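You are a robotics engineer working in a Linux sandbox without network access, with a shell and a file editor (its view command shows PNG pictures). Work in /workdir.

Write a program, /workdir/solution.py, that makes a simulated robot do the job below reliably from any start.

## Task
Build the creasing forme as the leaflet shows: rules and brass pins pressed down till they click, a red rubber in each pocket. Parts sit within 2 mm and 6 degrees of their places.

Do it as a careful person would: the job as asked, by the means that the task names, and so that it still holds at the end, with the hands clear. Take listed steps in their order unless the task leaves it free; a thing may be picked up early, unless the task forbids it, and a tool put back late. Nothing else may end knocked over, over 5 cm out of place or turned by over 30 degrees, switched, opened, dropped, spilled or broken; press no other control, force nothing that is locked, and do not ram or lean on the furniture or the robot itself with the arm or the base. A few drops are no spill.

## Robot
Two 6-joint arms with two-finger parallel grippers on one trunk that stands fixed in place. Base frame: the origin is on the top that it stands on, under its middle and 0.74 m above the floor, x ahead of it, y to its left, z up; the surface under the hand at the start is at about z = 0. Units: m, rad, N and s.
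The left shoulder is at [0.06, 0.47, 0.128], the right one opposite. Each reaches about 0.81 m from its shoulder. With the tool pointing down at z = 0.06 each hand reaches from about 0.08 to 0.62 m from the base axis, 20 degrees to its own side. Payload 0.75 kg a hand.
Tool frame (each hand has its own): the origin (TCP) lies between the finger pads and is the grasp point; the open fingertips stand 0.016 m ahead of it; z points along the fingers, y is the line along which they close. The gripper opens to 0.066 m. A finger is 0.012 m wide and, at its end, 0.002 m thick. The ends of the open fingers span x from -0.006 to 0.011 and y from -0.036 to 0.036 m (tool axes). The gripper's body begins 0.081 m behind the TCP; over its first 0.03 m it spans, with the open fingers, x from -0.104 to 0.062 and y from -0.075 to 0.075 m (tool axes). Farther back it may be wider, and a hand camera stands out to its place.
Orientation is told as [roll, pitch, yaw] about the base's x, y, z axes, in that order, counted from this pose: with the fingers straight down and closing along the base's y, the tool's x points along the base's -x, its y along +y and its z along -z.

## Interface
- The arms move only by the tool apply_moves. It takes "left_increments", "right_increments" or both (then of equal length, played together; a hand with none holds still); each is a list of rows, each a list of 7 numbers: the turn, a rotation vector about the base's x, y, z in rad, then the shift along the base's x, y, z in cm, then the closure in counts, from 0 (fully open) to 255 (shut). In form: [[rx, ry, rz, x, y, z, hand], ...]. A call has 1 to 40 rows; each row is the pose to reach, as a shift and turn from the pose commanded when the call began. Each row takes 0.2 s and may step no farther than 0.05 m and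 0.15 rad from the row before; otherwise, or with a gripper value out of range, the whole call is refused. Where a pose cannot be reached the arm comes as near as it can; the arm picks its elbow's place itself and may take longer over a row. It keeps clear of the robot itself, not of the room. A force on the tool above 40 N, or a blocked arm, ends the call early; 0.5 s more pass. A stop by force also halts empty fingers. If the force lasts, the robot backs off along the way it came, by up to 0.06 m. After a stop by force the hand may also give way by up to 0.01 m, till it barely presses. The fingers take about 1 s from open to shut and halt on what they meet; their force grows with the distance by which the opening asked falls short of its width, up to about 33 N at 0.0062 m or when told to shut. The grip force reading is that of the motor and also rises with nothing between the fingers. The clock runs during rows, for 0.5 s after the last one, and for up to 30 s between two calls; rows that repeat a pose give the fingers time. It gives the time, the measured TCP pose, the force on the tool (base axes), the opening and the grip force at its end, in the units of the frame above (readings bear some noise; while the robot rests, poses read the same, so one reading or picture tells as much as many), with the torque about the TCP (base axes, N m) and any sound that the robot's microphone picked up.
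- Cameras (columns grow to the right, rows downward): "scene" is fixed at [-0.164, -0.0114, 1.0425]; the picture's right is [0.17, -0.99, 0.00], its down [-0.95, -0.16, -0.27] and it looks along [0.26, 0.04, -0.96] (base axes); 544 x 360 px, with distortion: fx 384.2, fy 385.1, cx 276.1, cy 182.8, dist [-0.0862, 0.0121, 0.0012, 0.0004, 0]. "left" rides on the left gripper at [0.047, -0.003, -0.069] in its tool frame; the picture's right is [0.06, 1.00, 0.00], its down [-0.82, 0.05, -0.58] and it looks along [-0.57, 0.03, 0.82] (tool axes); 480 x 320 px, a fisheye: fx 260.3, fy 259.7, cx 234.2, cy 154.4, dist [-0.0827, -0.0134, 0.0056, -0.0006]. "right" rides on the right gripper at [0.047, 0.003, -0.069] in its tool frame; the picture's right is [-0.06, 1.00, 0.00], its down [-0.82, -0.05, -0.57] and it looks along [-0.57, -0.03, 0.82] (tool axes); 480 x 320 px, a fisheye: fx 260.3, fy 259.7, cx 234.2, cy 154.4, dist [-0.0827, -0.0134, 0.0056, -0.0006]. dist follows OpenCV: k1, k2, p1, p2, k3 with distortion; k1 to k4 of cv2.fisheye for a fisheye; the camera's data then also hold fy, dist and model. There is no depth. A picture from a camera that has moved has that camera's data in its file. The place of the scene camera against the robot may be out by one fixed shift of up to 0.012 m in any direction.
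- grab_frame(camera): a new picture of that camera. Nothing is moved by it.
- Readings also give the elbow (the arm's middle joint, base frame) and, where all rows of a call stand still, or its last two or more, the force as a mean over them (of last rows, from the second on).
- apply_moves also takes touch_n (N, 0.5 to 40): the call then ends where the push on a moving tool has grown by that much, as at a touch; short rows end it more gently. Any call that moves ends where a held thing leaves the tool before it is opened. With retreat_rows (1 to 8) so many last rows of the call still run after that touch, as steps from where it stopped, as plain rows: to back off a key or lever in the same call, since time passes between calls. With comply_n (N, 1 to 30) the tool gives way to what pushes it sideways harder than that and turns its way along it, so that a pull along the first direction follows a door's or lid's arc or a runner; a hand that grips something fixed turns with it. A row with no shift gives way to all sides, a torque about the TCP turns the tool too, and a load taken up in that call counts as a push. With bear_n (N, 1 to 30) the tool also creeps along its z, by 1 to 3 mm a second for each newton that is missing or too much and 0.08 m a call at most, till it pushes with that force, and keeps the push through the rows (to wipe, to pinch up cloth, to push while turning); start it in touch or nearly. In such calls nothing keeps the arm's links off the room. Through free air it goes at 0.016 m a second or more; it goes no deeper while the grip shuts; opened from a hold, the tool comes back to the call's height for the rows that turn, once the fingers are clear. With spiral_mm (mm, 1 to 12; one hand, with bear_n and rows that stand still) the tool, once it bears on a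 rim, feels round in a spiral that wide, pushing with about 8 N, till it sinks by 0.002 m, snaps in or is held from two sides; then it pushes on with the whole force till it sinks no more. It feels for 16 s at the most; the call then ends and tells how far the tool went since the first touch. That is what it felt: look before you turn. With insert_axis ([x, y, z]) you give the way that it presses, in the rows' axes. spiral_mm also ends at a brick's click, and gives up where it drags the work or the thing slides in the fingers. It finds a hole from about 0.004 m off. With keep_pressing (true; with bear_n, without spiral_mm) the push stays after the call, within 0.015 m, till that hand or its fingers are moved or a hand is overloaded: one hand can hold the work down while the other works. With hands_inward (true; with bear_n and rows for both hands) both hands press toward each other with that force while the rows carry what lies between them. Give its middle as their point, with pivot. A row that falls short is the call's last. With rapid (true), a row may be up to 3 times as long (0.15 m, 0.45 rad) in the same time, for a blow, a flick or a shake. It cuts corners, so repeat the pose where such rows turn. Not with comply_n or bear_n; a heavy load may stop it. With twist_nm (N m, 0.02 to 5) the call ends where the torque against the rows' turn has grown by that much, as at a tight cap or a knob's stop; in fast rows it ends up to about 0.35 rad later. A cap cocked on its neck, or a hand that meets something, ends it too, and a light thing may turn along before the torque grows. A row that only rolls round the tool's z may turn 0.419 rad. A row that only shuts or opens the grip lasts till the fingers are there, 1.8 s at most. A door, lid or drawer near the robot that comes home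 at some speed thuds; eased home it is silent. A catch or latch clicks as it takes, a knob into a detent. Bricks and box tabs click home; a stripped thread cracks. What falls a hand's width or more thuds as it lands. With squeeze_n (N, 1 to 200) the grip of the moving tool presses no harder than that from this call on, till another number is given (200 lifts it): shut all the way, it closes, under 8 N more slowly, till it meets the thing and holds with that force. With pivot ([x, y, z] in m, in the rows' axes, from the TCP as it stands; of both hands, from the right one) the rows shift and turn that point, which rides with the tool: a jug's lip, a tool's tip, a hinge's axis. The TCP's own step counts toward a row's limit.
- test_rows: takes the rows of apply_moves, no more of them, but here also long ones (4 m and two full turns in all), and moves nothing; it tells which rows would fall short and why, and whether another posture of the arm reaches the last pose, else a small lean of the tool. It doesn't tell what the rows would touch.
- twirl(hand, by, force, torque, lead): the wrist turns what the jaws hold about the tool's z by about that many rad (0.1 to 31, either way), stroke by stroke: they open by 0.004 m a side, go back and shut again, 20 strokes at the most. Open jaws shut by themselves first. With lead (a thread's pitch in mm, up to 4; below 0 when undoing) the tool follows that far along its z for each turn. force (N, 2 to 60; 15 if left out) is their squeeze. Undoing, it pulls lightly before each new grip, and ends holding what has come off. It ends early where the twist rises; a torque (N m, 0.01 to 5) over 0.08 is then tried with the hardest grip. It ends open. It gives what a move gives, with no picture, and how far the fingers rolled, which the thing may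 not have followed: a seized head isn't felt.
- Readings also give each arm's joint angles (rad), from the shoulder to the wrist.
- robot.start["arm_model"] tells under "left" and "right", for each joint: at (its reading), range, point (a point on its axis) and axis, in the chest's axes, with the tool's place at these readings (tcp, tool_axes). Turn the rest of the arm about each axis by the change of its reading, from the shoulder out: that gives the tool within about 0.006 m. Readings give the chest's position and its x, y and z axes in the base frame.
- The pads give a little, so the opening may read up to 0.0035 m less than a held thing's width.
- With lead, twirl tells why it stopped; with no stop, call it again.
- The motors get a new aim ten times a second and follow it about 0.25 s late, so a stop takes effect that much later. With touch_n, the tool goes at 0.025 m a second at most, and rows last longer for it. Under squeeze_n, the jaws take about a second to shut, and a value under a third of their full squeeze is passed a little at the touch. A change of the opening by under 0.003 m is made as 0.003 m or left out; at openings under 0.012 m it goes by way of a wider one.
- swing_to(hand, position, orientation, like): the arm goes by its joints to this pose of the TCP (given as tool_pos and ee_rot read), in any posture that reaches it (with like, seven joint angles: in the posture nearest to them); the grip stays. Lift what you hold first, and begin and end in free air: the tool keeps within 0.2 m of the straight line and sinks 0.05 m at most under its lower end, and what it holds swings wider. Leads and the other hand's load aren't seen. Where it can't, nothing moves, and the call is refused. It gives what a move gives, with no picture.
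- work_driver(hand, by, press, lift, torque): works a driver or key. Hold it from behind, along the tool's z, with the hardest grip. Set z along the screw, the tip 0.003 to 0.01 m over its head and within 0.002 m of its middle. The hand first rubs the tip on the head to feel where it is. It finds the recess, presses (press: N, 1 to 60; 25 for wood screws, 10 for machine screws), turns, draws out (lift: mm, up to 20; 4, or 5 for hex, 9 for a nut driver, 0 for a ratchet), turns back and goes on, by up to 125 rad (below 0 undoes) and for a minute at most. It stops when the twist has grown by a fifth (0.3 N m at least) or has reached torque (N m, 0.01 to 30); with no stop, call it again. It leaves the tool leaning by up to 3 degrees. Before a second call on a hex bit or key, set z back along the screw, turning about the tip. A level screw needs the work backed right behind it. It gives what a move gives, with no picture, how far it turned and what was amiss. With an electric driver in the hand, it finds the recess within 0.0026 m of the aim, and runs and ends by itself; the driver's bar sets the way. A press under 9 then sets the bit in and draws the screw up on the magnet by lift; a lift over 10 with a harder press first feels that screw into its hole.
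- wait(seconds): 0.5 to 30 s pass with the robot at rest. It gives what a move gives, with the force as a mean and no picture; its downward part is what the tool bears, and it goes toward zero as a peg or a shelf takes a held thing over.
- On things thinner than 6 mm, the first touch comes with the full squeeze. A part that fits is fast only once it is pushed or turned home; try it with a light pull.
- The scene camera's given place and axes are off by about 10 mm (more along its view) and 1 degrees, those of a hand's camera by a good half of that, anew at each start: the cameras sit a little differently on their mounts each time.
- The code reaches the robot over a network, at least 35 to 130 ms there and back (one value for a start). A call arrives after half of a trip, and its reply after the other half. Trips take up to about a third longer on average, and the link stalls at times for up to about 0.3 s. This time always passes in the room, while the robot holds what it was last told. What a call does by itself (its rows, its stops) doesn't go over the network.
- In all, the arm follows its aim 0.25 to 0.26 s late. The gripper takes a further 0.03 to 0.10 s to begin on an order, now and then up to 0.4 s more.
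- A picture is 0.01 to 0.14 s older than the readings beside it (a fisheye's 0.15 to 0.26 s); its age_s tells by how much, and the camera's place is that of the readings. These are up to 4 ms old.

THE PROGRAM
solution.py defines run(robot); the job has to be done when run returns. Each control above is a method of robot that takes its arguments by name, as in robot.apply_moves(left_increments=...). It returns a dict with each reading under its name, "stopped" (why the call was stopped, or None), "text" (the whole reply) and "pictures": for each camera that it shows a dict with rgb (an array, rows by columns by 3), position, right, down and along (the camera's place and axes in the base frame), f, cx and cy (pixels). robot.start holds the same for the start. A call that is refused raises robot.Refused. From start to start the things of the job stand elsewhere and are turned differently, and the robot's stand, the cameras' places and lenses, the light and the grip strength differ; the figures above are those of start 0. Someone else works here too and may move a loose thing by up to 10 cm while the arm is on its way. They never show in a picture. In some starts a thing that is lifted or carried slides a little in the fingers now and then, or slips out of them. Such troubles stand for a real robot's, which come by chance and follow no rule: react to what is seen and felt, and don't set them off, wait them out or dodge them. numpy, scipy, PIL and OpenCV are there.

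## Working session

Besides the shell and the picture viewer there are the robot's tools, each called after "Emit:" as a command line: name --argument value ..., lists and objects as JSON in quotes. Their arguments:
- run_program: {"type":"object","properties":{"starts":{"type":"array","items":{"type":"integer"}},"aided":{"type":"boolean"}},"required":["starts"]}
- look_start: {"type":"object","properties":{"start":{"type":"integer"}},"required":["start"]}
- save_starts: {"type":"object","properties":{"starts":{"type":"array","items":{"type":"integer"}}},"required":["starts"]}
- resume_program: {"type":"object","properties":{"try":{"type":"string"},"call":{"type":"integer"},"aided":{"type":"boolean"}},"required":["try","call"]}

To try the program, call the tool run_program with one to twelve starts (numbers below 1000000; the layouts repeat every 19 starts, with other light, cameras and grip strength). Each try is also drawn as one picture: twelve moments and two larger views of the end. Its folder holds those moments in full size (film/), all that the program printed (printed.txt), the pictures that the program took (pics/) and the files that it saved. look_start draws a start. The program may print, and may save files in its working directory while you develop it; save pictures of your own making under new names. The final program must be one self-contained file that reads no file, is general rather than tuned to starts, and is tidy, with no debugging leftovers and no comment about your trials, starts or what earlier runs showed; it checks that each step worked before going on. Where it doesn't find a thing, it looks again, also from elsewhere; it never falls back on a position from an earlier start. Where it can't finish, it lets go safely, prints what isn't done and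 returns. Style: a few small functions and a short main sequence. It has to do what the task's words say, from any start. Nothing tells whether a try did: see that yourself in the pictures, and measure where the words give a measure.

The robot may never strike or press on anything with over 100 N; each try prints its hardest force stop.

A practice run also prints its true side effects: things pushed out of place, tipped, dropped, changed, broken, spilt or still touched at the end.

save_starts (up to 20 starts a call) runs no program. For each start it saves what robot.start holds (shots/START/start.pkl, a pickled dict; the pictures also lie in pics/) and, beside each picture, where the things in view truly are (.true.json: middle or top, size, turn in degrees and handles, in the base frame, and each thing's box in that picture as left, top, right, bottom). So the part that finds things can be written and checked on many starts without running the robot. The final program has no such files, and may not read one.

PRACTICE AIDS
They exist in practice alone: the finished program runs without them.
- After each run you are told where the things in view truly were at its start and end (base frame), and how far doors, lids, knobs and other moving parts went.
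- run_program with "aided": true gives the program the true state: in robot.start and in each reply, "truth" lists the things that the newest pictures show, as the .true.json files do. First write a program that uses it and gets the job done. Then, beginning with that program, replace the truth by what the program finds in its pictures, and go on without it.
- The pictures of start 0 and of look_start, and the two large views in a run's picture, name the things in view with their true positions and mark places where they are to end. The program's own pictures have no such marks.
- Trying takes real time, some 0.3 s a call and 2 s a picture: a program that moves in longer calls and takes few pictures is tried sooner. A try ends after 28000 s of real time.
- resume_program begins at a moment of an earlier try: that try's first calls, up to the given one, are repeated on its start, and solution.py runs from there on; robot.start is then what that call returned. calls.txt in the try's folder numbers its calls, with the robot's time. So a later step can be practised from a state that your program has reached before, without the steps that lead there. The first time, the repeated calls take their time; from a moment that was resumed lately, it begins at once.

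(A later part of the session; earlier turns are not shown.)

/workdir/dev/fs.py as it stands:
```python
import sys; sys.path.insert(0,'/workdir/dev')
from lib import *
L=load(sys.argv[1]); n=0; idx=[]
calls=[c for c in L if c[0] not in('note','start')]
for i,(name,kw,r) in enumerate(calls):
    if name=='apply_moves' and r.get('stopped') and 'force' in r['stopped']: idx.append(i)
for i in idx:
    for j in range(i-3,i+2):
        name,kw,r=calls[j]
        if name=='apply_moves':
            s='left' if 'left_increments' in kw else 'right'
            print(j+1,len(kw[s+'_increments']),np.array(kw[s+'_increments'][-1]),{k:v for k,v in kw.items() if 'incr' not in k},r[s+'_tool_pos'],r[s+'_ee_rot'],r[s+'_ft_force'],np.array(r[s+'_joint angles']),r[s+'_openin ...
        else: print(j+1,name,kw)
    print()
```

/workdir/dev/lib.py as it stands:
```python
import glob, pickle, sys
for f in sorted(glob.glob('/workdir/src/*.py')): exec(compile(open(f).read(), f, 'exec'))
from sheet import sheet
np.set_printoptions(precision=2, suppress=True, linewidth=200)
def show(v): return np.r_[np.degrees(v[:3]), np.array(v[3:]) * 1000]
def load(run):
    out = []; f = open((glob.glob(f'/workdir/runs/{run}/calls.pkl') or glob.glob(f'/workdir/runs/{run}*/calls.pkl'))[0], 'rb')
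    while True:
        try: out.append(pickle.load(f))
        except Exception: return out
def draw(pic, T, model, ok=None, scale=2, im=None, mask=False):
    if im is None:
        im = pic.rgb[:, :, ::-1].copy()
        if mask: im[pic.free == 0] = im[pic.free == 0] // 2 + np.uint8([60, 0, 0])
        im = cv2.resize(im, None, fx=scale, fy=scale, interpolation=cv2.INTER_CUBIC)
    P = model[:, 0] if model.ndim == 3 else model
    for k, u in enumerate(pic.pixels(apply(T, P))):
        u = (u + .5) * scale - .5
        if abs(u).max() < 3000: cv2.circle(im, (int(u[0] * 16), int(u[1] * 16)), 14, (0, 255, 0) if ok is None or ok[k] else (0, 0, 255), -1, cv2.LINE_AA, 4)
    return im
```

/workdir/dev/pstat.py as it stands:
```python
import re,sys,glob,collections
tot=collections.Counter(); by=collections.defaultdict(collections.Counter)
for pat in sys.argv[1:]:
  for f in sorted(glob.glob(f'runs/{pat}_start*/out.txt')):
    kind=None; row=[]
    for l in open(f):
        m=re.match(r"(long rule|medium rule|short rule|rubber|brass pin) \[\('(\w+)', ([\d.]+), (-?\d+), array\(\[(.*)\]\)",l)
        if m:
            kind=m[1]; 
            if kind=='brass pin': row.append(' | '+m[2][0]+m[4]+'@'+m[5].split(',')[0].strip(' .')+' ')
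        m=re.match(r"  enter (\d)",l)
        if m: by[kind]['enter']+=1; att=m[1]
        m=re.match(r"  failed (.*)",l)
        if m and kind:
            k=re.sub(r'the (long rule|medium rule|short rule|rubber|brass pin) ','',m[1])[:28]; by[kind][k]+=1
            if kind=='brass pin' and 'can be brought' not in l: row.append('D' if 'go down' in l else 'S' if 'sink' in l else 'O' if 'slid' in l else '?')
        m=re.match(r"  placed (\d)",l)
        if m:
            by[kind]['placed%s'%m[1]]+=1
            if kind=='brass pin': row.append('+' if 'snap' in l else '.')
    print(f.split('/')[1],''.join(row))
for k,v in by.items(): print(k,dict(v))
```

Emit:
run_program --starts '[1140,1141,1143,1145,1146,1149,1152,1156,1157,1164,1165,1184]' --aided true

```text
start 1140: the program ran to its end; ended at 1199 s after 1047 calls; force stops 0; side effects: none; picture: runs/048_start1140/film.png
truly, at the start (base frame, m): ejection rubber middle [0.039, -0.155, 0.009], turned -115.0 degrees; ejection rubber middle [-0.01, -0.278, 0.009], turned -51.0 degrees; ejection rubber middle [-0.005, -0.334, 0.009], turned -84.0 degrees; long creasing rule middle [0.297, 0.363, 0.022], turned -99.0 degrees; long creasing rule middle [0.292, 0.327, 0.022], turned -99.0 degrees; long creasing rule middle [0.286, 0.291, 0.022], turned -99.0 degrees; long creasing rule middle [0.281, 0.256, 0.022], turned -99.0 degrees; medium creasing rule middle [0.209, -0.238, 0.022], turned -108.0 degrees; medium creasing rule middle [0.243, -0.25, 0.022], turned -108.0 degrees; medium creasing rule middle [0.277, -0.261, 0.022], turned -108.0 degrees; medium creasing rule middle [0.312, -0.272, 0.022], turned -108.0 degrees; short creasing rule middle [0.186, -0.309, 0.022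], turned -108.0 degrees; short creasing rule middle [0.22, -0.32, 0.022], turned -108.0 degrees; short creasing rule middle [0.254, -0.331, 0.022], turned -108.0 degrees; short creasing rule middle [0.289, -0.342, 0.022], turned -108.0 degrees; brass lay pin middle [0.22, 0.365, 0.022], turned -99.0 degrees
truly, at the end (base frame, m): ejection rubber middle [0.175, -0.07, 0.021], turned -90.0 degrees; ejection rubber middle [0.175, 0.08, 0.021], turned 90.0 degrees; ejection rubber middle [0.175, 0.03, 0.021], turned -90.0 degrees; ejection rubber middle [0.175, -0.02, 0.021], turned 90.0 degrees; long creasing rule middle [0.175, -0.05, 0.017], turned -90.0 degrees; long creasing rule middle [0.175, 0.01, 0.017], turned -90.0 degrees; long creasing rule middle [0.175, 0.05, 0.017], turned -90.0 degrees; long creasing rule middle [0.175, 0.11, 0.017], turned -90.0 degrees; medium creasing rule middle [0.26, 0.08, 0.017], turned -90.0 degrees; medium creasing rule middle [0.09, -0.02, 0.017], turned -90.0 degrees; medium creasing rule middle [0.222, 0.08, 0.017], turned -90.0 degrees; medium creasing rule middle [0.128, -0.02, 0.017], turned 90.0 degrees; short creasing rule middle [0.222, -0.07, 0.017], turned -90.0 degrees; short creasing rule middle [0.222, 0.03, 0.017], turned -90.0 degrees; short creasing rule middle [0.128, -0.07, 0.017], turned -90.0 degrees; brass lay pin middle [0.087, 0.095, 0.018], turned -151.0 degrees

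start 1141: the program ran to its end; ended at 1507 s after 1432 calls; force stops 0; side effects: none; picture: runs/048_start1141/film.png
truly, at the start (base frame, m): ejection rubber middle [0.032, -0.115, 0.009], turned -63.0 degrees; ejection rubber middle [0.002, -0.272, 0.009], turned -66.0 degrees; ejection rubber middle [0.073, -0.222, 0.009], turned -53.0 degrees; ejection rubber middle [0.061, -0.329, 0.009], turned -67.0 degrees; long creasing rule middle [0.202, 0.383, 0.022], turned -54.0 degrees; long creasing rule middle [0.223, 0.354, 0.022], turned -54.0 degrees; long creasing rule middle [0.244, 0.325, 0.022], turned -54.0 degrees; long creasing rule middle [0.266, 0.296, 0.022], turned -54.0 degrees; medium creasing rule middle [0.176, -0.31, 0.022], turned -68.0 degrees; medium creasing rule middle [0.209, -0.297, 0.022], turned -68.0 degrees; medium creasing rule middle [0.242, -0.283, 0.022], turned -68.0 degrees; medium creasing rule middle [0.276, -0.27, 0.022], turned -68.0 degrees; short creasing rule middle [0.204, -0.379, 0.022], turned -68.0 degrees; short creasing rule middle [0.237, -0.365, 0.022], turned -68.0 degrees; short creasing rule middle [0.27, -0.352, 0.022], turned -68.0 degrees; short creasing rule middle [0.304, -0.338, 0.022], turned -68.0 degrees
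truly, at the end (base frame, m): ejection rubber middle [0.175, 0.08, 0.021], turned -90.0 degrees; ejection rubber middle [0.175, -0.02, 0.021], turned -90.0 degrees; ejection rubber middle [0.175, 0.03, 0.021], turned -90.0 degrees; ejection rubber middle [0.175, -0.07, 0.021], turned -90.0 degrees; long creasing rule middle [0.175, 0.11, 0.017], turned -90.0 degrees; long creasing rule middle [0.175, -0.05, 0.017], turned -90.0 degrees; long creasing rule middle [0.175, 0.01, 0.017], turned -90.0 degrees; long creasing rule middle [0.175, 0.05, 0.017], turned -90.0 degrees; medium creasing rule middle [0.09, -0.02, 0.017], turned -90.0 degrees; medium creasing rule middle [0.26, 0.08, 0.017], turned -90.0 degrees; medium creasing rule middle [0.222, 0.08, 0.017], turned -90.0 degrees; medium creasing rule middle [0.128, -0.02, 0.017], turned -90.0 degrees; short creasing rule middle [0.222, 0.03, 0.017], turned -90.0 degrees; short creasing rule middle [0.128, 0.03, 0.017], turned -90.0 degrees; short creasing rule middle [0.222, -0.07, 0.017], turned -90.0 degrees; short creasing rule middle [0.128, -0.07, 0.017], turned -91.0 degrees

start 1143: the program ran to its end; ended at 1248 s after 1200 calls; force stops 0; side effects: none; picture: runs/048_start1143/film.png
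truly, at the start (base frame, m): ejection rubber middle [0.346, 0.154, 0.009], turned 109.0 degrees; ejection rubber middle [0.243, 0.319, 0.009], turned 96.0 degrees; ejection rubber middle [0.293, 0.278, 0.009], turned 122.0 degrees; ejection rubber middle [0.185, 0.473, 0.009], turned 59.0 degrees; long creasing rule middle [0.105, -0.283, 0.022], turned 58.0 degrees; long creasing rule middle [0.125, -0.252, 0.022], turned 58.0 degrees; long creasing rule middle [0.144, -0.222, 0.022], turned 58.0 degrees; long creasing rule middle [0.163, -0.192, 0.022], turned 58.0 degrees; medium creasing rule middle [0.095, 0.236, 0.022], turned 85.0 degrees; medium creasing rule middle [0.059, 0.239, 0.022], turned 85.0 degrees; medium creasing rule middle [0.023, 0.243, 0.022], turned 85.0 degrees; medium creasing rule middle [-0.013, 0.246, 0.022], turned 85.0 degrees; short creasing rule middle [0.101, 0.31, 0.022], turned 85.0 degrees; short creasing rule middle [0.066, 0.313, 0.022], turned 85.0 degrees; short creasing rule middle [0.03, 0.316, 0.022], turned 85.0 degrees; short creasing rule middle [-0.006, 0.32, 0.022], turned 85.0 degrees
truly, at the end (base frame, m): ejection rubber middle [0.175, -0.03, 0.021], turned 90.0 degrees; ejection rubber middle [0.175, 0.07, 0.021], turned 91.0 degrees; ejection rubber middle [0.175, 0.02, 0.021], turned 90.0 degrees; ejection rubber middle [0.175, 0.12, 0.021], turned 90.0 degrees; long creasing rule middle [0.175, 0.1, 0.017], turned -90.0 degrees; long creasing rule middle [0.175, 0.04, 0.017], turned -90.0 degrees; long creasing rule middle [0.175, 0.0, 0.017], turned -90.0 degrees; long creasing rule middle [0.175, -0.06, 0.017], turned -90.0 degrees; medium creasing rule middle [0.222, 0.07, 0.017], turned 90.0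 degrees; medium creasing rule middle [0.26, 0.07, 0.017], turned 90.0 degrees; short creasing rule middle [0.222, 0.02, 0.017], turned 90.0 degrees; short creasing rule middle [0.222, 0.12, 0.017], turned 90.0 degrees; short creasing rule middle [0.128, 0.12, 0.017], turned -90.0 degrees; brass lay pin middle [0.263, 0.14, 0.017], turned 78.0 degrees; brass lay pin middle [0.157, 0.159, 0.017], turned 58.0 degrees; brass lay pin middle [0.263, -0.045, 0.017], turned 64.0 degrees

start 1145: the program ran to its end; ended at 1696 s after 1692 calls; force stops 0; side effects: none; picture: runs/048_start1145/film.png
truly, at the start (base frame, m): ejection rubber middle [0.562, 0.158, 0.009], turned 129.0 degrees; ejection rubber middle [0.562, 0.217, 0.009], turned 102.0 degrees; ejection rubber middle [0.598, 0.274, 0.009], turned 126.0 degrees; ejection rubber middle [0.541, 0.373, 0.009], turned 103.0 degrees; long creasing rule middle [0.36, -0.373, 0.022], turned 72.0 degrees; long creasing rule middle [0.371, -0.338, 0.022], turned 72.0 degrees; long creasing rule middle [0.382, -0.304, 0.022], turned 72.0 degrees; long creasing rule middle [0.393, -0.27, 0.022], turned 72.0 degrees; medium creasing rule middle [0.455, 0.27, 0.022], turned 89.0 degrees; medium creasing rule middle [0.419, 0.27, 0.022], turned 89.0 degrees; medium creasing rule middle [0.383, 0.271, 0.022], turned 89.0 degrees; medium creasing rule middle [0.347, 0.272, 0.022], turned 89.0 degrees; short creasing rule middle [0.457, 0.344, 0.022], turned 89.0 degrees; short creasing rule middle [0.421, 0.344, 0.022], turned 89.0 degrees; short creasing rule middle [0.385, 0.345, 0.022], turned 89.0 degrees; short creasing rule middle [0.349, 0.346, 0.022], turned 89.0 degrees
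truly, at the end (base frame, m): ejection rubber middle [0.425, 0.07, 0.021], turned 90.0 degrees; ejection rubber middle [0.425, 0.02, 0.021], turned 90.0 degrees; ejection rubber middle [0.425, -0.08, 0.021], turned 91.0 degrees; ejection rubber middle [0.425, -0.03, 0.021], turned 90.0 degrees; long creasing rule middle [0.425, 0.05, 0.017], turned -90.0 degrees; long creasing rule middle [0.425, -0.01, 0.017], turned -90.0 degrees; long creasing rule middle [0.425, -0.05, 0.017], turned 90.0 degrees; long creasing rule middle [0.425, -0.11, 0.017], turned 90.0 degrees; medium creasing rule middle [0.378, -0.08, 0.017], turned 90.0 degrees; medium creasing rule middle [0.472, 0.02, 0.017], turned 90.0 degrees; medium creasing rule middle [0.51, 0.02, 0.017], turned -90.0 degrees; medium creasing rule middle [0.34, -0.08, 0.017], turned 90.0 degrees; short creasing rule middle [0.378, -0.03, 0.017], turned 90.0 degrees; short creasing rule middle [0.378, 0.07, 0.017], turned 90.0 degrees; short creasing rule middle [0.472, 0.07, 0.017], turned 90.0 degrees; short creasing rule middle [0.472, -0.03, 0.017], turned 90.0 degrees

start 1146: the program ran to its end; ended at 1156 s after 1138 calls; force stops 0; side effects: none; picture: runs/048_start1146/film.png
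truly, at the start (base frame, m): ejection rubber middle [0.067, -0.202, 0.009], turned -47.0 degrees; ejection rubber middle [0.097, -0.158, 0.009], turned -113.0 degrees; ejection rubber middle [0.008, -0.242, 0.009], turned -37.0 degrees; ejection rubber middle [0.093, -0.26, 0.009], turned -103.0 degrees; long creasing rule middle [0.222, 0.39, 0.022], turned -76.0 degrees; long creasing rule middle [0.231, 0.355, 0.022], turned -76.0 degrees; long creasing rule middle [0.239, 0.32, 0.022], turned -76.0 degrees; long creasing rule middle [0.248, 0.285, 0.022], turned -76.0 degrees; medium creasing rule middle [0.211, -0.226, 0.022], turned -105.0 degrees; medium creasing rule middle [0.245, -0.235, 0.022], turned -105.0 degrees; medium creasing rule middle [0.28, -0.245, 0.022], turned -105.0 degrees; medium creasing rule middle [0.315, -0.254, 0.022], turned -105.0 degrees; short creasing rule middle [0.191, -0.298, 0.022], turned -105.0 degrees; short creasing rule middle [0.226, -0.307, 0.022], turned -105.0 degrees; short creasing rule middle [0.261, -0.316, 0.022], turned -105.0 degrees; short creasing rule middle [0.296, -0.326, 0.022], turned -105.0 degrees
truly, at the end (base frame, m): ejection rubber middle [0.175, -0.02, 0.021], turned -90.0 degrees; ejection rubber middle [0.175, 0.08, 0.021], turned -90.0 degrees; ejection rubber middle [0.175, -0.07, 0.021], turned -90.0 degrees; ejection rubber middle [0.175, 0.03, 0.021], turned 90.0 degrees; long creasing rule middle [0.175, -0.05, 0.017], turned -90.0 degrees; long creasing rule middle [0.175, 0.01, 0.017], turned -90.0 degrees; long creasing rule middle [0.175, 0.05, 0.017], turned -90.0 degrees; long creasing rule middle [0.175, 0.11, 0.017], turned -90.0 degrees; medium creasing rule middle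 [0.26, 0.08, 0.017], turned -90.0 degrees; medium creasing rule middle [0.09, -0.02, 0.017], turned -90.0 degrees; medium creasing rule middle [0.222, 0.08, 0.017], turned -90.0 degrees; medium creasing rule middle [0.128, -0.02, 0.017], turned 90.0 degrees; short creasing rule middle [0.222, 0.03, 0.017], turned -90.0 degrees; short creasing rule middle [0.128, -0.07, 0.017], turned -90.0 degrees; short creasing rule middle [0.222, -0.07, 0.017], turned -90.0 degrees; short creasing rule middle [0.128, 0.03, 0.017], turned -90.0 degrees

start 1149: the program ran to its end; ended at 1041 s after 1042 calls; force stops 0; side effects: none; picture: runs/048_start1149/film.png
truly, at the start (base frame, m): ejection rubber middle [0.01, -0.209, 0.009], turned -45.0 degrees; ejection rubber middle [0.002, -0.273, 0.009], turned -115.0 degrees; ejection rubber middle [0.082, -0.282, 0.009], turned -68.0 degrees; ejection rubber middle [0.067, -0.353, 0.009], turned -113.0 degrees; long creasing rule middle [0.29, 0.354, 0.022], turned -116.0 degrees; long creasing rule middle [0.275, 0.322, 0.022], turned -116.0 degrees; long creasing rule middle [0.259, 0.289, 0.022], turned -116.0 degrees; long creasing rule middle [0.244, 0.257, 0.022], turned -116.0 degrees; medium creasing rule middle [0.154, -0.224, 0.022], turned -98.0 degrees; medium creasing rule middle [0.19, -0.229, 0.022], turned -98.0 degrees; medium creasing rule middle [0.226, -0.234, 0.022], turned -98.0 degrees; medium creasing rule middle [0.261, -0.239, 0.022], turned -98.0 degrees; short creasing rule middle [0.144, -0.297, 0.022], turned -98.0 degrees; short creasing rule middle [0.18, -0.302, 0.022], turned -98.0 degrees; short creasing rule middle [0.216, -0.307, 0.022], turned -98.0 degrees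; short creasing rule middle [0.251, -0.312, 0.022], turned -98.0 degrees
truly, at the end (base frame, m): ejection rubber middle [0.175, 0.03, 0.021], turned -90.0 degrees; ejection rubber middle [0.175, -0.07, 0.021], turned 90.0 degrees; ejection rubber middle [0.175, 0.08, 0.021], turned -91.0 degrees; ejection rubber middle [0.175, -0.02, 0.021], turned 90.0 degrees; long creasing rule middle [0.175, -0.05, 0.017], turned -90.0 degrees; long creasing rule middle [0.175, 0.05, 0.017], turned -90.0 degrees; long creasing rule middle [0.175, 0.11, 0.017], turned -90.0 degrees; long creasing rule middle [0.175, 0.01, 0.017], turned -90.0 degrees; medium creasing rule middle [0.26, 0.08, 0.017], turned -90.0 degrees; medium creasing rule middle [0.222, 0.08, 0.017], turned -90.0 degrees; medium creasing rule middle [0.128, -0.02, 0.017], turned -90.0 degrees; medium creasing rule middle [0.09, -0.02, 0.017], turned -90.0 degrees; short creasing rule middle [0.128, -0.07, 0.017], turned -90.0 degrees; short creasing rule middle [0.222, -0.07, 0.017], turned -90.0 degrees; brass lay pin middle [0.087, 0.095, 0.017], turned -170.0 degrees; brass lay pin middle [0.087, -0.09, 0.017], turned -121.0 degrees

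start 1152: the program ran to its end; ended at 1251 s after 1173 calls; force stops 0; side effects: none; picture: runs/048_start1152/film.png
truly, at the start (base frame, m): ejection rubber middle [0.163, 0.119, 0.009], turned 95.0 degrees; ejection rubber middle [0.346, 0.098, 0.009], turned 52.0 degrees; ejection rubber middle [0.252, 0.139, 0.009], turned 140.0 degrees; ejection rubber middle [0.318, 0.321, 0.009], turned 100.0 degrees; long creasing rule middle [0.206, -0.371, 0.022], turned 98.0 degrees; long creasing rule middle [0.201, -0.335, 0.022], turned 98.0 degrees; long creasing rule middle [0.196, -0.3, 0.022], turned 98.0 degrees; long creasing rule middle [0.191, -0.264, 0.022], turned 98.0 degrees; medium creasing rule middle [0.194, 0.255, 0.022], turned 108.0 degrees; medium creasing rule middle [0.16, 0.244, 0.022], turned 108.0 degrees; medium creasing rule middle [0.126, 0.233, 0.022], turned 108.0 degrees; medium creasing rule middle [0.091, 0.222, 0.022], turned 108.0 degrees; short creasing rule middle [0.172, 0.326, 0.022], turned 108.0 degrees; short creasing rule middle [0.138, 0.315, 0.022], turned 108.0 degrees; short creasing rule middle [0.103, 0.304, 0.022], turned 108.0 degrees; brass lay pin middle [0.281, -0.351, 0.022], turned 98.0 degrees
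truly, at the end (base frame, m): ejection rubber middle [0.175, -0.13, 0.021], turned 90.0 degrees; ejection rubber middle [0.175, 0.02, 0.021], turned 90.0 degrees; ejection rubber middle [0.175, -0.03, 0.021], turned -90.0 degrees; ejection rubber middle [0.175, -0.08, 0.021], turned 90.0 degrees; long creasing rule middle [0.175, -0.16, 0.017], turned 90.0 degrees; long creasing rule middle [0.175, 0.0, 0.017], turned 90.0 degrees; long creasing rule middle [0.175, -0.06, 0.017], turned 90.0 degrees; long creasing rule middle [0.175, -0.1, 0.017], turned 90.0 degrees; medium creasing rule middle [0.128, -0.13, 0.017], turned 90.0 degrees; medium creasing rule middle [0.222, -0.03, 0.017], turned 90.0 degrees; medium creasing rule middle [0.26, -0.03, 0.017], turned 90.0 degrees; medium creasing rule middle [0.09, -0.13, 0.017], turned 90.0 degrees; short creasing rule middle [0.222, 0.02, 0.017], turned 90.0 degrees; short creasing rule middle [0.128, -0.08, 0.017], turned 90.0 degrees; short creasing rule middle [0.128, 0.02, 0.017], turned 90.0 degrees; short creasing rule middle [0.222, -0.08, 0.017], turned 90.0 degrees

start 1156: the program ran to its end; ended at 1716 s after 1544 calls; force stops 0; side effects: none; picture: runs/048_start1156/film.png
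truly, at the start (base frame, m): ejection rubber middle [0.025, -0.092, 0.009], turned -86.0 degrees; ejection rubber middle [0.144, -0.305, 0.009], turned -129.0 degrees; ejection rubber middle [0.069, -0.227, 0.009], turned -96.0 degrees; ejection rubber middle [0.016, -0.252, 0.009], turned -101.0 degrees; long creasing rule middle [0.261, 0.37, 0.022], turned -54.0 degrees; long creasing rule middle [0.282, 0.341, 0.022], turned -54.0 degrees; long creasing rule middle [0.304, 0.312, 0.022], turned -54.0 degrees; long creasing rule middle [0.325, 0.283, 0.022], turned -54.0 degrees; medium creasing rule middle [0.215, -0.224, 0.022], turned -89.0 degrees; medium creasing rule middle [0.251, -0.224, 0.022], turned -89.0 degrees; medium creasing rule middle [0.287, -0.223, 0.022], turned -89.0 degrees; medium creasing rule middle [0.323, -0.223, 0.022], turned -89.0 degrees; short creasing rule middle [0.216, -0.298, 0.022], turned -89.0 degrees; short creasing rule middle [0.252, -0.298, 0.022], turned -89.0 degrees; short creasing rule middle [0.288, -0.297, 0.022], turned -89.0 degrees; short creasing rule middle [0.324, -0.297, 0.022], turned -89.0 degrees
truly, at the end (base frame, m): ejection rubber middle [0.175, -0.02, 0.021], turned -90.0 degrees; ejection rubber middle [0.175, -0.07, 0.021], turned 90.0 degrees; ejection rubber middle [0.175, 0.08, 0.021], turned -90.0 degrees; ejection rubber middle [0.175, 0.03, 0.021], turned 90.0 degrees; long creasing rule middle [0.175, -0.05, 0.017], turned -90.0 degrees; long creasing rule middle [0.175, 0.01, 0.017], turned -90.0 degrees; long creasing rule middle [0.175, 0.05, 0.017], turned -90.0 degrees; long creasing rule middle [0.175, 0.11, 0.017], turned 90.0 degrees; medium creasing rule middle [0.26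, 0.08, 0.017], turned -90.0 degrees; medium creasing rule middle [0.09, -0.02, 0.017], turned -90.0 degrees; medium creasing rule middle [0.222, 0.08, 0.017], turned -90.0 degrees; medium creasing rule middle [0.128, -0.02, 0.017], turned -90.0 degrees; short creasing rule middle [0.222, -0.07, 0.017], turned -90.0 degrees; short creasing rule middle [0.222, 0.03, 0.017], turned -90.0 degrees; short creasing rule middle [0.128, 0.03, 0.017], turned -90.0 degrees; short creasing rule middle [0.128, -0.07, 0.017], turned 89.0 degrees

start 1157: the program ran to its end; ended at 1673 s after 1601 calls; force stops 0; side effects: none; picture: runs/048_start1157/film.png
truly, at the start (base frame, m): ejection rubber middle [0.022, -0.178, 0.009], turned -93.0 degrees; ejection rubber middle [-0.001, -0.224, 0.009], turned -92.0 degrees; ejection rubber middle [0.041, -0.32, 0.009], turned -92.0 degrees; ejection rubber middle [0.127, -0.348, 0.009], turned -127.0 degrees; long creasing rule middle [0.116, 0.317, 0.022], turned -99.0 degrees; long creasing rule middle [0.111, 0.281, 0.022], turned -99.0 degrees; long creasing rule middle [0.105, 0.245, 0.022], turned -99.0 degrees; long creasing rule middle [0.1, 0.21, 0.022], turned -99.0 degrees; medium creasing rule middle [0.207, -0.252, 0.022], turned -63.0 degrees; medium creasing rule middle [0.239, -0.236, 0.022], turned -63.0 degrees; medium creasing rule middle [0.271, -0.219, 0.022], turned -63.0 degrees; medium creasing rule middle [0.303, -0.203, 0.022], turned -63.0 degrees; short creasing rule middle [0.24, -0.318, 0.022], turned -63.0 degrees; short creasing rule middle [0.272, -0.302, 0.022], turned -63.0 degrees; short creasing rule middle [0.304, -0.286, 0.022], turned -63.0 degrees; short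 creasing rule middle [0.336, -0.269, 0.022], turned -63.0 degrees
truly, at the end (base frame, m): ejection rubber middle [0.175, -0.07, 0.021], turned 90.0 degrees; ejection rubber middle [0.175, 0.03, 0.021], turned -89.0 degrees; ejection rubber middle [0.175, 0.08, 0.021], turned 90.0 degrees; long creasing rule middle [0.175, 0.11, 0.017], turned -90.0 degrees; long creasing rule middle [0.175, -0.05, 0.017], turned -90.0 degrees; long creasing rule middle [0.175, 0.01, 0.017], turned -90.0 degrees; long creasing rule middle [0.175, 0.05, 0.017], turned -90.0 degrees; medium creasing rule middle [0.09, -0.02, 0.017], turned -90.0 degrees; medium creasing rule middle [0.26, 0.08, 0.017], turned -90.0 degrees; medium creasing rule middle [0.222, 0.08, 0.017], turned -90.0 degrees; medium creasing rule middle [0.128, -0.02, 0.017], turned 90.0 degrees; short creasing rule middle [0.128, 0.03, 0.017], turned -90.0 degrees; short creasing rule middle [0.128, -0.07, 0.017], turned -90.0 degrees; short creasing rule middle [0.222, 0.03, 0.017], turned -90.0 degrees; short creasing rule middle [0.222, -0.07, 0.017], turned -90.0 degrees; brass lay pin middle [0.087, 0.095, 0.017], turned -42.0 degrees

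start 1164: the program ran to its end; ended at 2221 s after 2037 calls; force stops 2, the hardest at 48 N; side effects: none; picture: runs/048_start1164/film.png
truly, at the start (base frame, m): ejection rubber middle [0.562, 0.158, 0.009], turned 129.0 degrees; ejection rubber middle [0.562, 0.217, 0.009], turned 102.0 degrees; ejection rubber middle [0.598, 0.274, 0.009], turned 126.0 degrees; ejection rubber middle [0.541, 0.373, 0.009], turned 103.0 degrees; long creasing rule middle [0.36, -0.373, 0.022], turned 72.0 degrees; long creasing rule middle [0.371, -0.338, 0.022], turned 72.0 degrees; long creasing rule middle [0.382, -0.304, 0.022], turned 72.0 degrees; long creasing rule middle [0.393, -0.27, 0.022], turned 72.0 degrees; medium creasing rule middle [0.455, 0.27, 0.022], turned 89.0 degrees; medium creasing rule middle [0.419, 0.27, 0.022], turned 89.0 degrees; medium creasing rule middle [0.383, 0.271, 0.022], turned 89.0 degrees; medium creasing rule middle [0.347, 0.272, 0.022], turned 89.0 degrees; short creasing rule middle [0.457, 0.344, 0.022], turned 89.0 degrees; short creasing rule middle [0.421, 0.344, 0.022], turned 89.0 degrees; short creasing rule middle [0.385, 0.345, 0.022], turned 89.0 degrees; short creasing rule middle [0.349, 0.346, 0.022], turned 89.0 degrees
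truly, at the end (base frame, m): ejection rubber middle [0.425, 0.07, 0.021], turned 90.0 degrees; ejection rubber middle [0.425, 0.02, 0.021], turned 90.0 degrees; ejection rubber middle [0.425, -0.03, 0.021], turned 90.0 degrees; ejection rubber middle [0.425, -0.08, 0.021], turned 90.0 degrees; long creasing rule middle [0.425, 0.05, 0.017], turned -90.0 degrees; long creasing rule middle [0.425, -0.01, 0.017], turned -90.0 degrees; long creasing rule middle [0.425, -0.05, 0.017], turned 90.0 degrees; long creasing rule middle [0.425, -0.11, 0.017], turned 90.0 degrees; medium creasing rule middle [0.378, -0.08, 0.017], turned 90.0 degrees; medium creasing rule middle [0.472, 0.02, 0.017], turned 90.0 degrees; medium creasing rule middle [0.51, 0.02, 0.017], turned -90.0 degrees; medium creasing rule middle [0.34, -0.08, 0.017], turned 90.0 degrees; short creasing rule middle [0.378, -0.03, 0.017], turned 90.0 degrees; short creasing rule middle [0.378, 0.07, 0.017], turned 90.0 degrees; short creasing rule middle [0.472, 0.07, 0.017], turned 90.0 degrees; short creasing rule middle [0.472, -0.03, 0.017], turned 90.0 degrees

start 1165: the program ran to its end; ended at 1170 s after 1113 calls; force stops 0; side effects: none; picture: runs/048_start1165/film.png
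truly, at the start (base frame, m): ejection rubber middle [0.067, -0.202, 0.009], turned -47.0 degrees; ejection rubber middle [0.097, -0.158, 0.009], turned -113.0 degrees; ejection rubber middle [0.008, -0.242, 0.009], turned -37.0 degrees; ejection rubber middle [0.093, -0.26, 0.009], turned -103.0 degrees; long creasing rule middle [0.222, 0.39, 0.022], turned -76.0 degrees; long creasing rule middle [0.231, 0.355, 0.022], turned -76.0 degrees; long creasing rule middle [0.239, 0.32, 0.022], turned -76.0 degrees; long creasing rule middle [0.248, 0.285, 0.022], turned -76.0 degrees; medium creasing rule middle [0.211, -0.226, 0.022], turned -105.0 degrees; medium creasing rule middle [0.245, -0.235, 0.022], turned -105.0 degrees; medium creasing rule middle [0.28, -0.245, 0.022], turned -105.0 degrees; medium creasing rule middle [0.315, -0.254, 0.022], turned -105.0 degrees; short creasing rule middle [0.191, -0.298, 0.022], turned -105.0 degrees; short creasing rule middle [0.226, -0.307, 0.022], turned -105.0 degrees; short creasing rule middle [0.261, -0.316, 0.022], turned -105.0 degrees; short creasing rule middle [0.296, -0.326, 0.022], turned -105.0 degrees
truly, at the end (base frame, m): ejection rubber middle [0.175, -0.02, 0.021], turned -90.0 degrees; ejection rubber middle [0.175, 0.03, 0.021], turned 90.0 degrees; ejection rubber middle [0.175, -0.07, 0.021], turned -90.0 degrees; ejection rubber middle [0.175, 0.08, 0.021], turned -90.0 degrees; long creasing rule middle [0.175, -0.05, 0.017], turned -90.0 degrees; long creasing rule middle [0.175, 0.01, 0.017], turned -90.0 degrees; long creasing rule middle [0.175, 0.05, 0.017], turned -90.0 degrees; long creasing rule middle [0.175, 0.11, 0.017], turned -90.0 degrees; medium creasing rule middle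 [0.222, 0.08, 0.017], turned -90.0 degrees; medium creasing rule middle [0.26, 0.08, 0.017], turned -90.0 degrees; medium creasing rule middle [0.09, -0.02, 0.017], turned -90.0 degrees; medium creasing rule middle [0.128, -0.02, 0.017], turned 90.0 degrees; short creasing rule middle [0.222, -0.07, 0.017], turned -90.0 degrees; short creasing rule middle [0.222, 0.03, 0.017], turned -90.0 degrees; short creasing rule middle [0.128, 0.03, 0.017], turned -90.0 degrees; brass lay pin middle [0.087, 0.095, 0.017], turned -71.0 degrees

start 1184: the program ran to its end; ended at 1509 s after 1496 calls; force stops 0; side effects: none; picture: runs/048_start1184/film.png
truly, at the start (base frame, m): ejection rubber middle [0.067, -0.202, 0.009], turned -47.0 degrees; ejection rubber middle [0.097, -0.158, 0.009], turned -113.0 degrees; ejection rubber middle [0.008, -0.242, 0.009], turned -37.0 degrees; ejection rubber middle [0.093, -0.26, 0.009], turned -103.0 degrees; long creasing rule middle [0.222, 0.39, 0.022], turned -76.0 degrees; long creasing rule middle [0.231, 0.355, 0.022], turned -76.0 degrees; long creasing rule middle [0.239, 0.32, 0.022], turned -76.0 degrees; long creasing rule middle [0.248, 0.285, 0.022], turned -76.0 degrees; medium creasing rule middle [0.211, -0.226, 0.022], turned -105.0 degrees; medium creasing rule middle [0.245, -0.235, 0.022], turned -105.0 degrees; medium creasing rule middle [0.28, -0.245, 0.022], turned -105.0 degrees; medium creasing rule middle [0.315, -0.254, 0.022], turned -105.0 degrees; short creasing rule middle [0.191, -0.298, 0.022], turned -105.0 degrees; short creasing rule middle [0.226, -0.307, 0.022], turned -105.0 degrees; short creasing rule middle [0.261, -0.316, 0.022], turned -105.0 degrees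; short creasing rule middle [0.296, -0.326, 0.022], turned -105.0 degrees
truly, at the end (base frame, m): ejection rubber middle [0.175, -0.07, 0.021], turned -90.0 degrees; ejection rubber middle [0.175, 0.03, 0.021], turned 90.0 degrees; ejection rubber middle [0.175, -0.02, 0.021], turned -90.0 degrees; ejection rubber middle [0.175, 0.08, 0.021], turned -89.0 degrees; long creasing rule middle [0.175, -0.05, 0.017], turned -90.0 degrees; long creasing rule middle [0.175, 0.01, 0.017], turned -90.0 degrees; long creasing rule middle [0.175, 0.05, 0.017], turned -90.0 degrees; long creasing rule middle [0.175, 0.11, 0.017], turned -90.0 degrees; medium creasing rule middle [0.222, 0.08, 0.017], turned -90.0 degrees; medium creasing rule middle [0.26, 0.08, 0.017], turned -90.0 degrees; medium creasing rule middle [0.09, -0.02, 0.017], turned -90.0 degrees; medium creasing rule middle [0.128, -0.02, 0.017], turned 90.0 degrees; short creasing rule middle [0.222, -0.07, 0.017], turned -90.0 degrees; short creasing rule middle [0.128, 0.03, 0.017], turned -90.0 degrees; short creasing rule middle [0.222, 0.03, 0.017], turned -90.0 degrees; short creasing rule middle [0.128, -0.07, 0.017], turned -90.0 degrees
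```

```bash
cd /workdir; for f in runs/048_start*; do echo "$f $(tail -1 $f/out.txt | cut -c1-12) $(grep -c TROUBLE $f/out.txt) $(grep -c 'GAVE UP' $f/out.txt) $(grep -c leant $f/out.txt)"; done; python3 dev/pstat.py 048 | cut -c1-260; grep -h "TROUBLE\|LOST\|GAVE" runs/048_start*/out.txt | cut -c1-140; python3 dev/fs.py 048_start1164 | cut -c1-200
```

```text
runs/048_start1140 END [] ej:30 1 0 0
runs/048_start1141 END [] ej:30 0 0 0
runs/048_start1143 END [] ej:30 1 0 0
runs/048_start1145 END [] ej:30 1 2 1
runs/048_start1146 END [] ej:30 0 0 0
runs/048_start1149 END [] ej:30 0 0 0
runs/048_start1152 END [] ej:30 0 0 0
runs/048_start1156 END ['brass  16 0 0
runs/048_start1157 END [] ej:30 2 1 0
runs/048_start1164 END ['brass  15 1 0
runs/048_start1165 END [] ej:30 0 0 0
runs/048_start1184 END [] ej:30 1 0 0
048_start1140  | l20@119 . | l10@100 + | l0@-85 +
048_start1141  | l20@100 . | l20@119 . | l10@-85 +
048_start1143  | r0@-85 . | l10@100 . | r0@-85 . | l10@119 + | r0@-85 +
048_start1145  | r35@119 . | l20@100 . | r35@119 . | r20@-85 S.
048_start1146  | l20@119 . | r0@100 + | l20@119 + | l28@-85 +
048_start1149  | l20@119 + | l20@100 . | l0@-85 +
048_start1152  | r10@100 + | r0@119 + | r0@-85 +
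048_start1156  | l20@100 OO? | l28@100 . | l20@119 . | l0@-85 ? | l0@-85 ? | l0@-85 ? | l0@-85 ? | l0@-85 ? | l0@-85 ? | l0@-85 ? | l0@-85 ????? | l0@-85 ? | l0@-85 ? | l0@-85 ????? | l0@-85 ? | l0@-85 ? | l0@-85 ?? | l10@-85 ?
048_start1157  | l20@100 . | l20@119 . | l20@-85 .
048_start1164  | r35@119 S. | l20@100 . | r35@119 SOS???? | r35@119 ? | r35@119 .???????? | r20@-85 ? | r20@-85 ? | r20@-85 ??? | r20@-85 ? | r20@-85 ? | r20@-85 ??? | r20@-85 ? | r20@-85 ? | r20@-85 ??? | r20@-85 ? | r20@-85 ??? | r20@-85 ???
048_start1165  | l20@100 + | l20@119 + | l35@-85 +
048_start1184  | l28@100 . | l20@119 . | l35@-85 .
long rule {'enter': 64, 'placed0': 42, 'the corner slid over the sea': 10, 'placed1': 5, 'no board is where one seemed': 1, 'a pose is out of reach': 6, 'does not go down': 1, 'placed2': 4, 'the corner does not sink int': 2}
medium rule {'enter': 90, 'placed0': 38, 'the corner slid over the sea': 24, 'the corner does not sink int': 12, 'placed4': 3, 'placed1': 8, 'placed2': 3, 'does not go down': 2}
short rule {'enter': 66, 'placed0': 44, 'the corner does not sink int': 14, 'does not go down': 1, 'placed4': 1, 'placed1': 3, 'placed2': 1, 'placed3': 2}
rubber {'enter': 55, 'placed0': 48, 'the arm fell short': 3, 'was not seen': 3, 'the corner does not sink int': 3, 'placed1': 2, 'does not go down': 1, 'placed2': 1}
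brass pin {'enter': 46, 'placed0': 37, 'the corner does not sink int': 4, 'placed1': 2, 'the corner slid over the sea': 3, 'was not gripped': 30, 'that is the other rack': 11, 'no board is where one seemed': 12, 'cannot be tilted at its seat': 1, 'a pose is ou
TROUBLE Starting afresh: the arm fell short.
TROUBLE Starting afresh: the rubber was not seen.
  GAVE UP at [60.  0.]
  GAVE UP at [-70.  47.]
TROUBLE Starting afresh: the rubber was not seen.
LOST? 0.0  (array([ 0.1 , -0.09,  0.05]), [])
TROUBLE Starting afresh: the brass pin was not gripped.
TROUBLE Starting afresh: the brass pin was not gripped.
TROUBLE Starting afresh: the brass pin was not gripped.
TROUBLE Starting afresh: the brass pin was not gripped.
TROUBLE Starting afresh: the brass pin was not gripped.
TROUBLE Starting afresh: the brass pin was not gripped.
TROUBLE Starting afresh: the brass pin was not gripped.
TROUBLE Starting afresh: the brass pin was not gripped.
TROUBLE Starting afresh: the brass pin was not gripped.
TROUBLE Starting afresh: the brass pin was not gripped.
TROUBLE Starting afresh: the brass pin was not gripped.
TROUBLE Starting afresh: the brass pin was not gripped.
TROUBLE Starting afresh: the brass pin was not gripped.
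TROUBLE Starting afresh: the brass pin was not gripped.
TROUBLE Starting afresh: the brass pin was not gripped.
TROUBLE Starting afresh: the brass pin was not gripped.
  GAVE UP at [-70.  85.]
TROUBLE Starting afresh: the arm fell short.
TROUBLE Starting afresh: the arm fell short.
  GAVE UP at [119.  18.]
LOST? 0.0  (array([ 0.49, -0.06,  0.05]), [])
TROUBLE Starting afresh: the brass pin was not gripped.
TROUBLE Starting afresh: the brass pin was not gripped.
TROUBLE Starting afresh: the brass pin was not gripped.
TROUBLE Starting afresh: the brass pin was not gripped.
TROUBLE Starting afresh: the brass pin was not gripped.
TROUBLE Starting afresh: the brass pin was not gripped.
TROUBLE Starting afresh: the brass pin was not gripped.
TROUBLE Starting afresh: the brass pin was not gripped.
TROUBLE Starting afresh: the brass pin was not gripped.
TROUBLE Starting afresh: the brass pin was not gripped.
TROUBLE Starting afresh: the brass pin was not gripped.
TROUBLE Starting afresh: the brass pin was not gripped.
TROUBLE Starting afresh: the brass pin was not gripped.
TROUBLE Starting afresh: the brass pin was not gripped.
TROUBLE Starting afresh: no brass pin can be brought to its place.
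TROUBLE Starting afresh: the rubber was not seen.
1761 grab_frame {'camera': 'left'}
1762 7 [-0.03 -0.05  0.49  6.02  7.95  3.49  0.  ] {} [0.0271, 0.21, 0.2401] [0.042, 0.162, -1.684] [-2.5, -12.7, 3.6] [ 1.72 -0.21  0.    1.77 -0.04  1.75  0.03] 0.0659 
1763 grab_frame {'camera': 'left'}
1764 6 [-0.31  0.05  0.08  1.63 -8.14 -7.18  0.  ] {} [0.042, 0.139, 0.1913] [0.017, -0.182, -1.572] [0.2, 4.2, 0.6] [ 1.64 -0.2   0.    1.92 -0.03  1.24  0.08] 0.0659 stopped in row 6 (left hand): 
1765 grab_frame {'camera': 'left'}

1763 grab_frame {'camera': 'left'}
1764 6 [-0.31  0.05  0.08  1.63 -8.14 -7.18  0.  ] {} [0.042, 0.139, 0.1913] [0.017, -0.182, -1.572] [0.2, 4.2, 0.6] [ 1.64 -0.2   0.    1.92 -0.03  1.24  0.08] 0.0659 stopped in row 6 (left hand): 
1765 grab_frame {'camera': 'left'}
1766 10 [ 0.09  0.1   0.67 -5.12 -3.71 -0.97  0.  ] {} [-0.0008, 0.1256, 0.1926] [-0.031, -0.082, -1.065] [-6.1, -7.8, 8.6] [ 1.76 -0.08  0.    1.78 -0.03  1.35  0.7 ] 0.0659 stopped in row 9 (left ha
1767 grab_frame {'camera': 'left'}
```

```bash
cd /workdir && for s in 1156 1164; do n=$(grep -n "^LOST" runs/048_start$s/out.txt | head -1 | cut -d: -f1); head -$n runs/048_start$s/out.txt | grep -v "sight\|push " | tail -34 | cut -c1-170; echo; done
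```

```text
  placed 0  ejecti [0.175, -0.07, 0.021] y90 t0 [0.012, 0.03] dz60.3
checkpoint 1020
brass pin [('left', 3.9, 20, array([100., -88.]))] True 990.7
  closed brass pin [0.25 0.07 0.21 0.27 0.21 0.35] opening 0.0085
  tamp [-0.18  0.01 -0.26 -1.18 -1.35 -1.34] -
  raw swing 0.0
  hold 0.675 0.6 0.0 -
  off [ 0.   -0.06  0.   -0.45  0.   -0.91]
  enter 0 2 [0.   0.17] q2 0.84 miss
    stage [ 0.   -1.64 -4.22] low 0.0 -
    stage [ 0.    1.29 -7.98] low 0.0 -
    stage [ 0.    1.34 -7.9 ] low -2.5 -
    stage [ 0.    4.81 -4.77] low -2.5 -
  failed the corner slid over the seat
  tamp [-0.23  1.04 -0.03 -2.61 -1.67 -1.81] -
  raw swing -15.0
  hold 0.646 2.0 -15.0 -
  off [ 0.   15.97  0.   -3.19  0.   -2.41]
  tamp [-0.15  0.44  0.11 -1.84 -1.4   0.47] -
  closed brass pin [-0.11  0.2  -0.1   1.25 -1.13  1.72] opening 0.0087
  raw swing -3.0
  hold 0.497 -0.6 0.0 -
  enter 1 2 [0.   0.16] q2 0.82 miss
    stage [ 0.   -2.42 -3.21] low 0.0 -
    stage [ 0.    3.9  -8.22] low 0.0 short  [0.128, -0.07, 0.017] y89 t0 [0.005, 0.028] dz24.4
  failed the corner slid over the seat
  tamp [ 0.14  1.11 -0.21 -5.11 -0.43 -2.9 ] -
  raw swing -12.0
  hold 0.271 -2.6 -12.0 -
  off [ 0.   12.9   0.    3.21  0.   -1.6 ]
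  tamp [-0.27 -0.05 -0.45 -0.17 -1.18 -0.29] -
  closed brass pin [-0.22  0.28 -0.18  0.22  0.19  0.83] opening 0.0
  failed the brass pin was not gripped
LOST? 0.0  (array([ 0.1 , -0.09,  0.05]), [])

    stage [ 0.   -1.45 -0.01] low 1.5 -
    stage [ 0.    1.3  -0.92] low 2.5 -
    stage [ 0.    3.37 -0.51] low 2.5 -
    stage [0.   4.72 0.01] low 2.5 -
  failed the corner slid over the seat
  tamp [ 0.26  0.04 -0.43  0.14 -0.17 -0.13] -
  raw swing 0.0
  hold 0.65 -1.0 0.0 -
  off [ 0.    0.28  0.   -1.44  0.   -1.89]
  enter 2 2 [ 0. -1.] q2 0.78 miss
    stage [ 0.   -1.6  -3.44] low 0.0 -
    stage [ 0.   -0.76 -3.9 ] low 0.0 -
    stage [ 0.    0.76 -1.18] low 0.0 -
  failed the corner does not sink into the seat
  tamp [-0.15  0.04 -0.1  -0.51 -1.45 -0.28] -
  raw swing 0.0
  hold 0.64 0.4 0.0 -
  off [ 0.    0.32  0.   -1.83  0.   -2.17]
  tamp [ 0.44  0.04 -0.27 -0.22  1.29 -0.09] -
  closed brass pin [-0.21 -0.33  0.15 -2.88 -1.31 -2.48] opening 0.0086
  raw swing -25.5
  hold 0.625 2.0 -25.5 -
  failed the brass pin cannot be tilted at its seat
  failed a pose is out of reach
  failed a pose is out of reach
  GAVE UP at [119.  18.]
  tamp [-0.16  0.7   0.12 -1.72 -0.29 -2.32] -
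  raw swing 0.0
  hold 0.53 -1.6 0.0 -
  off [ 0.   26.53  0.   -2.73  0.   -5.74]
  tamp [-0.4   0.05  0.31 -0.18 -1.36 -0.48] -
  closed brass pin [-0.05  0.41  0.03 -0.21 -0.04  0.18] opening 0.0
  failed the brass pin was not gripped
LOST? 0.0  (array([ 0.49, -0.06,  0.05]), [])
```

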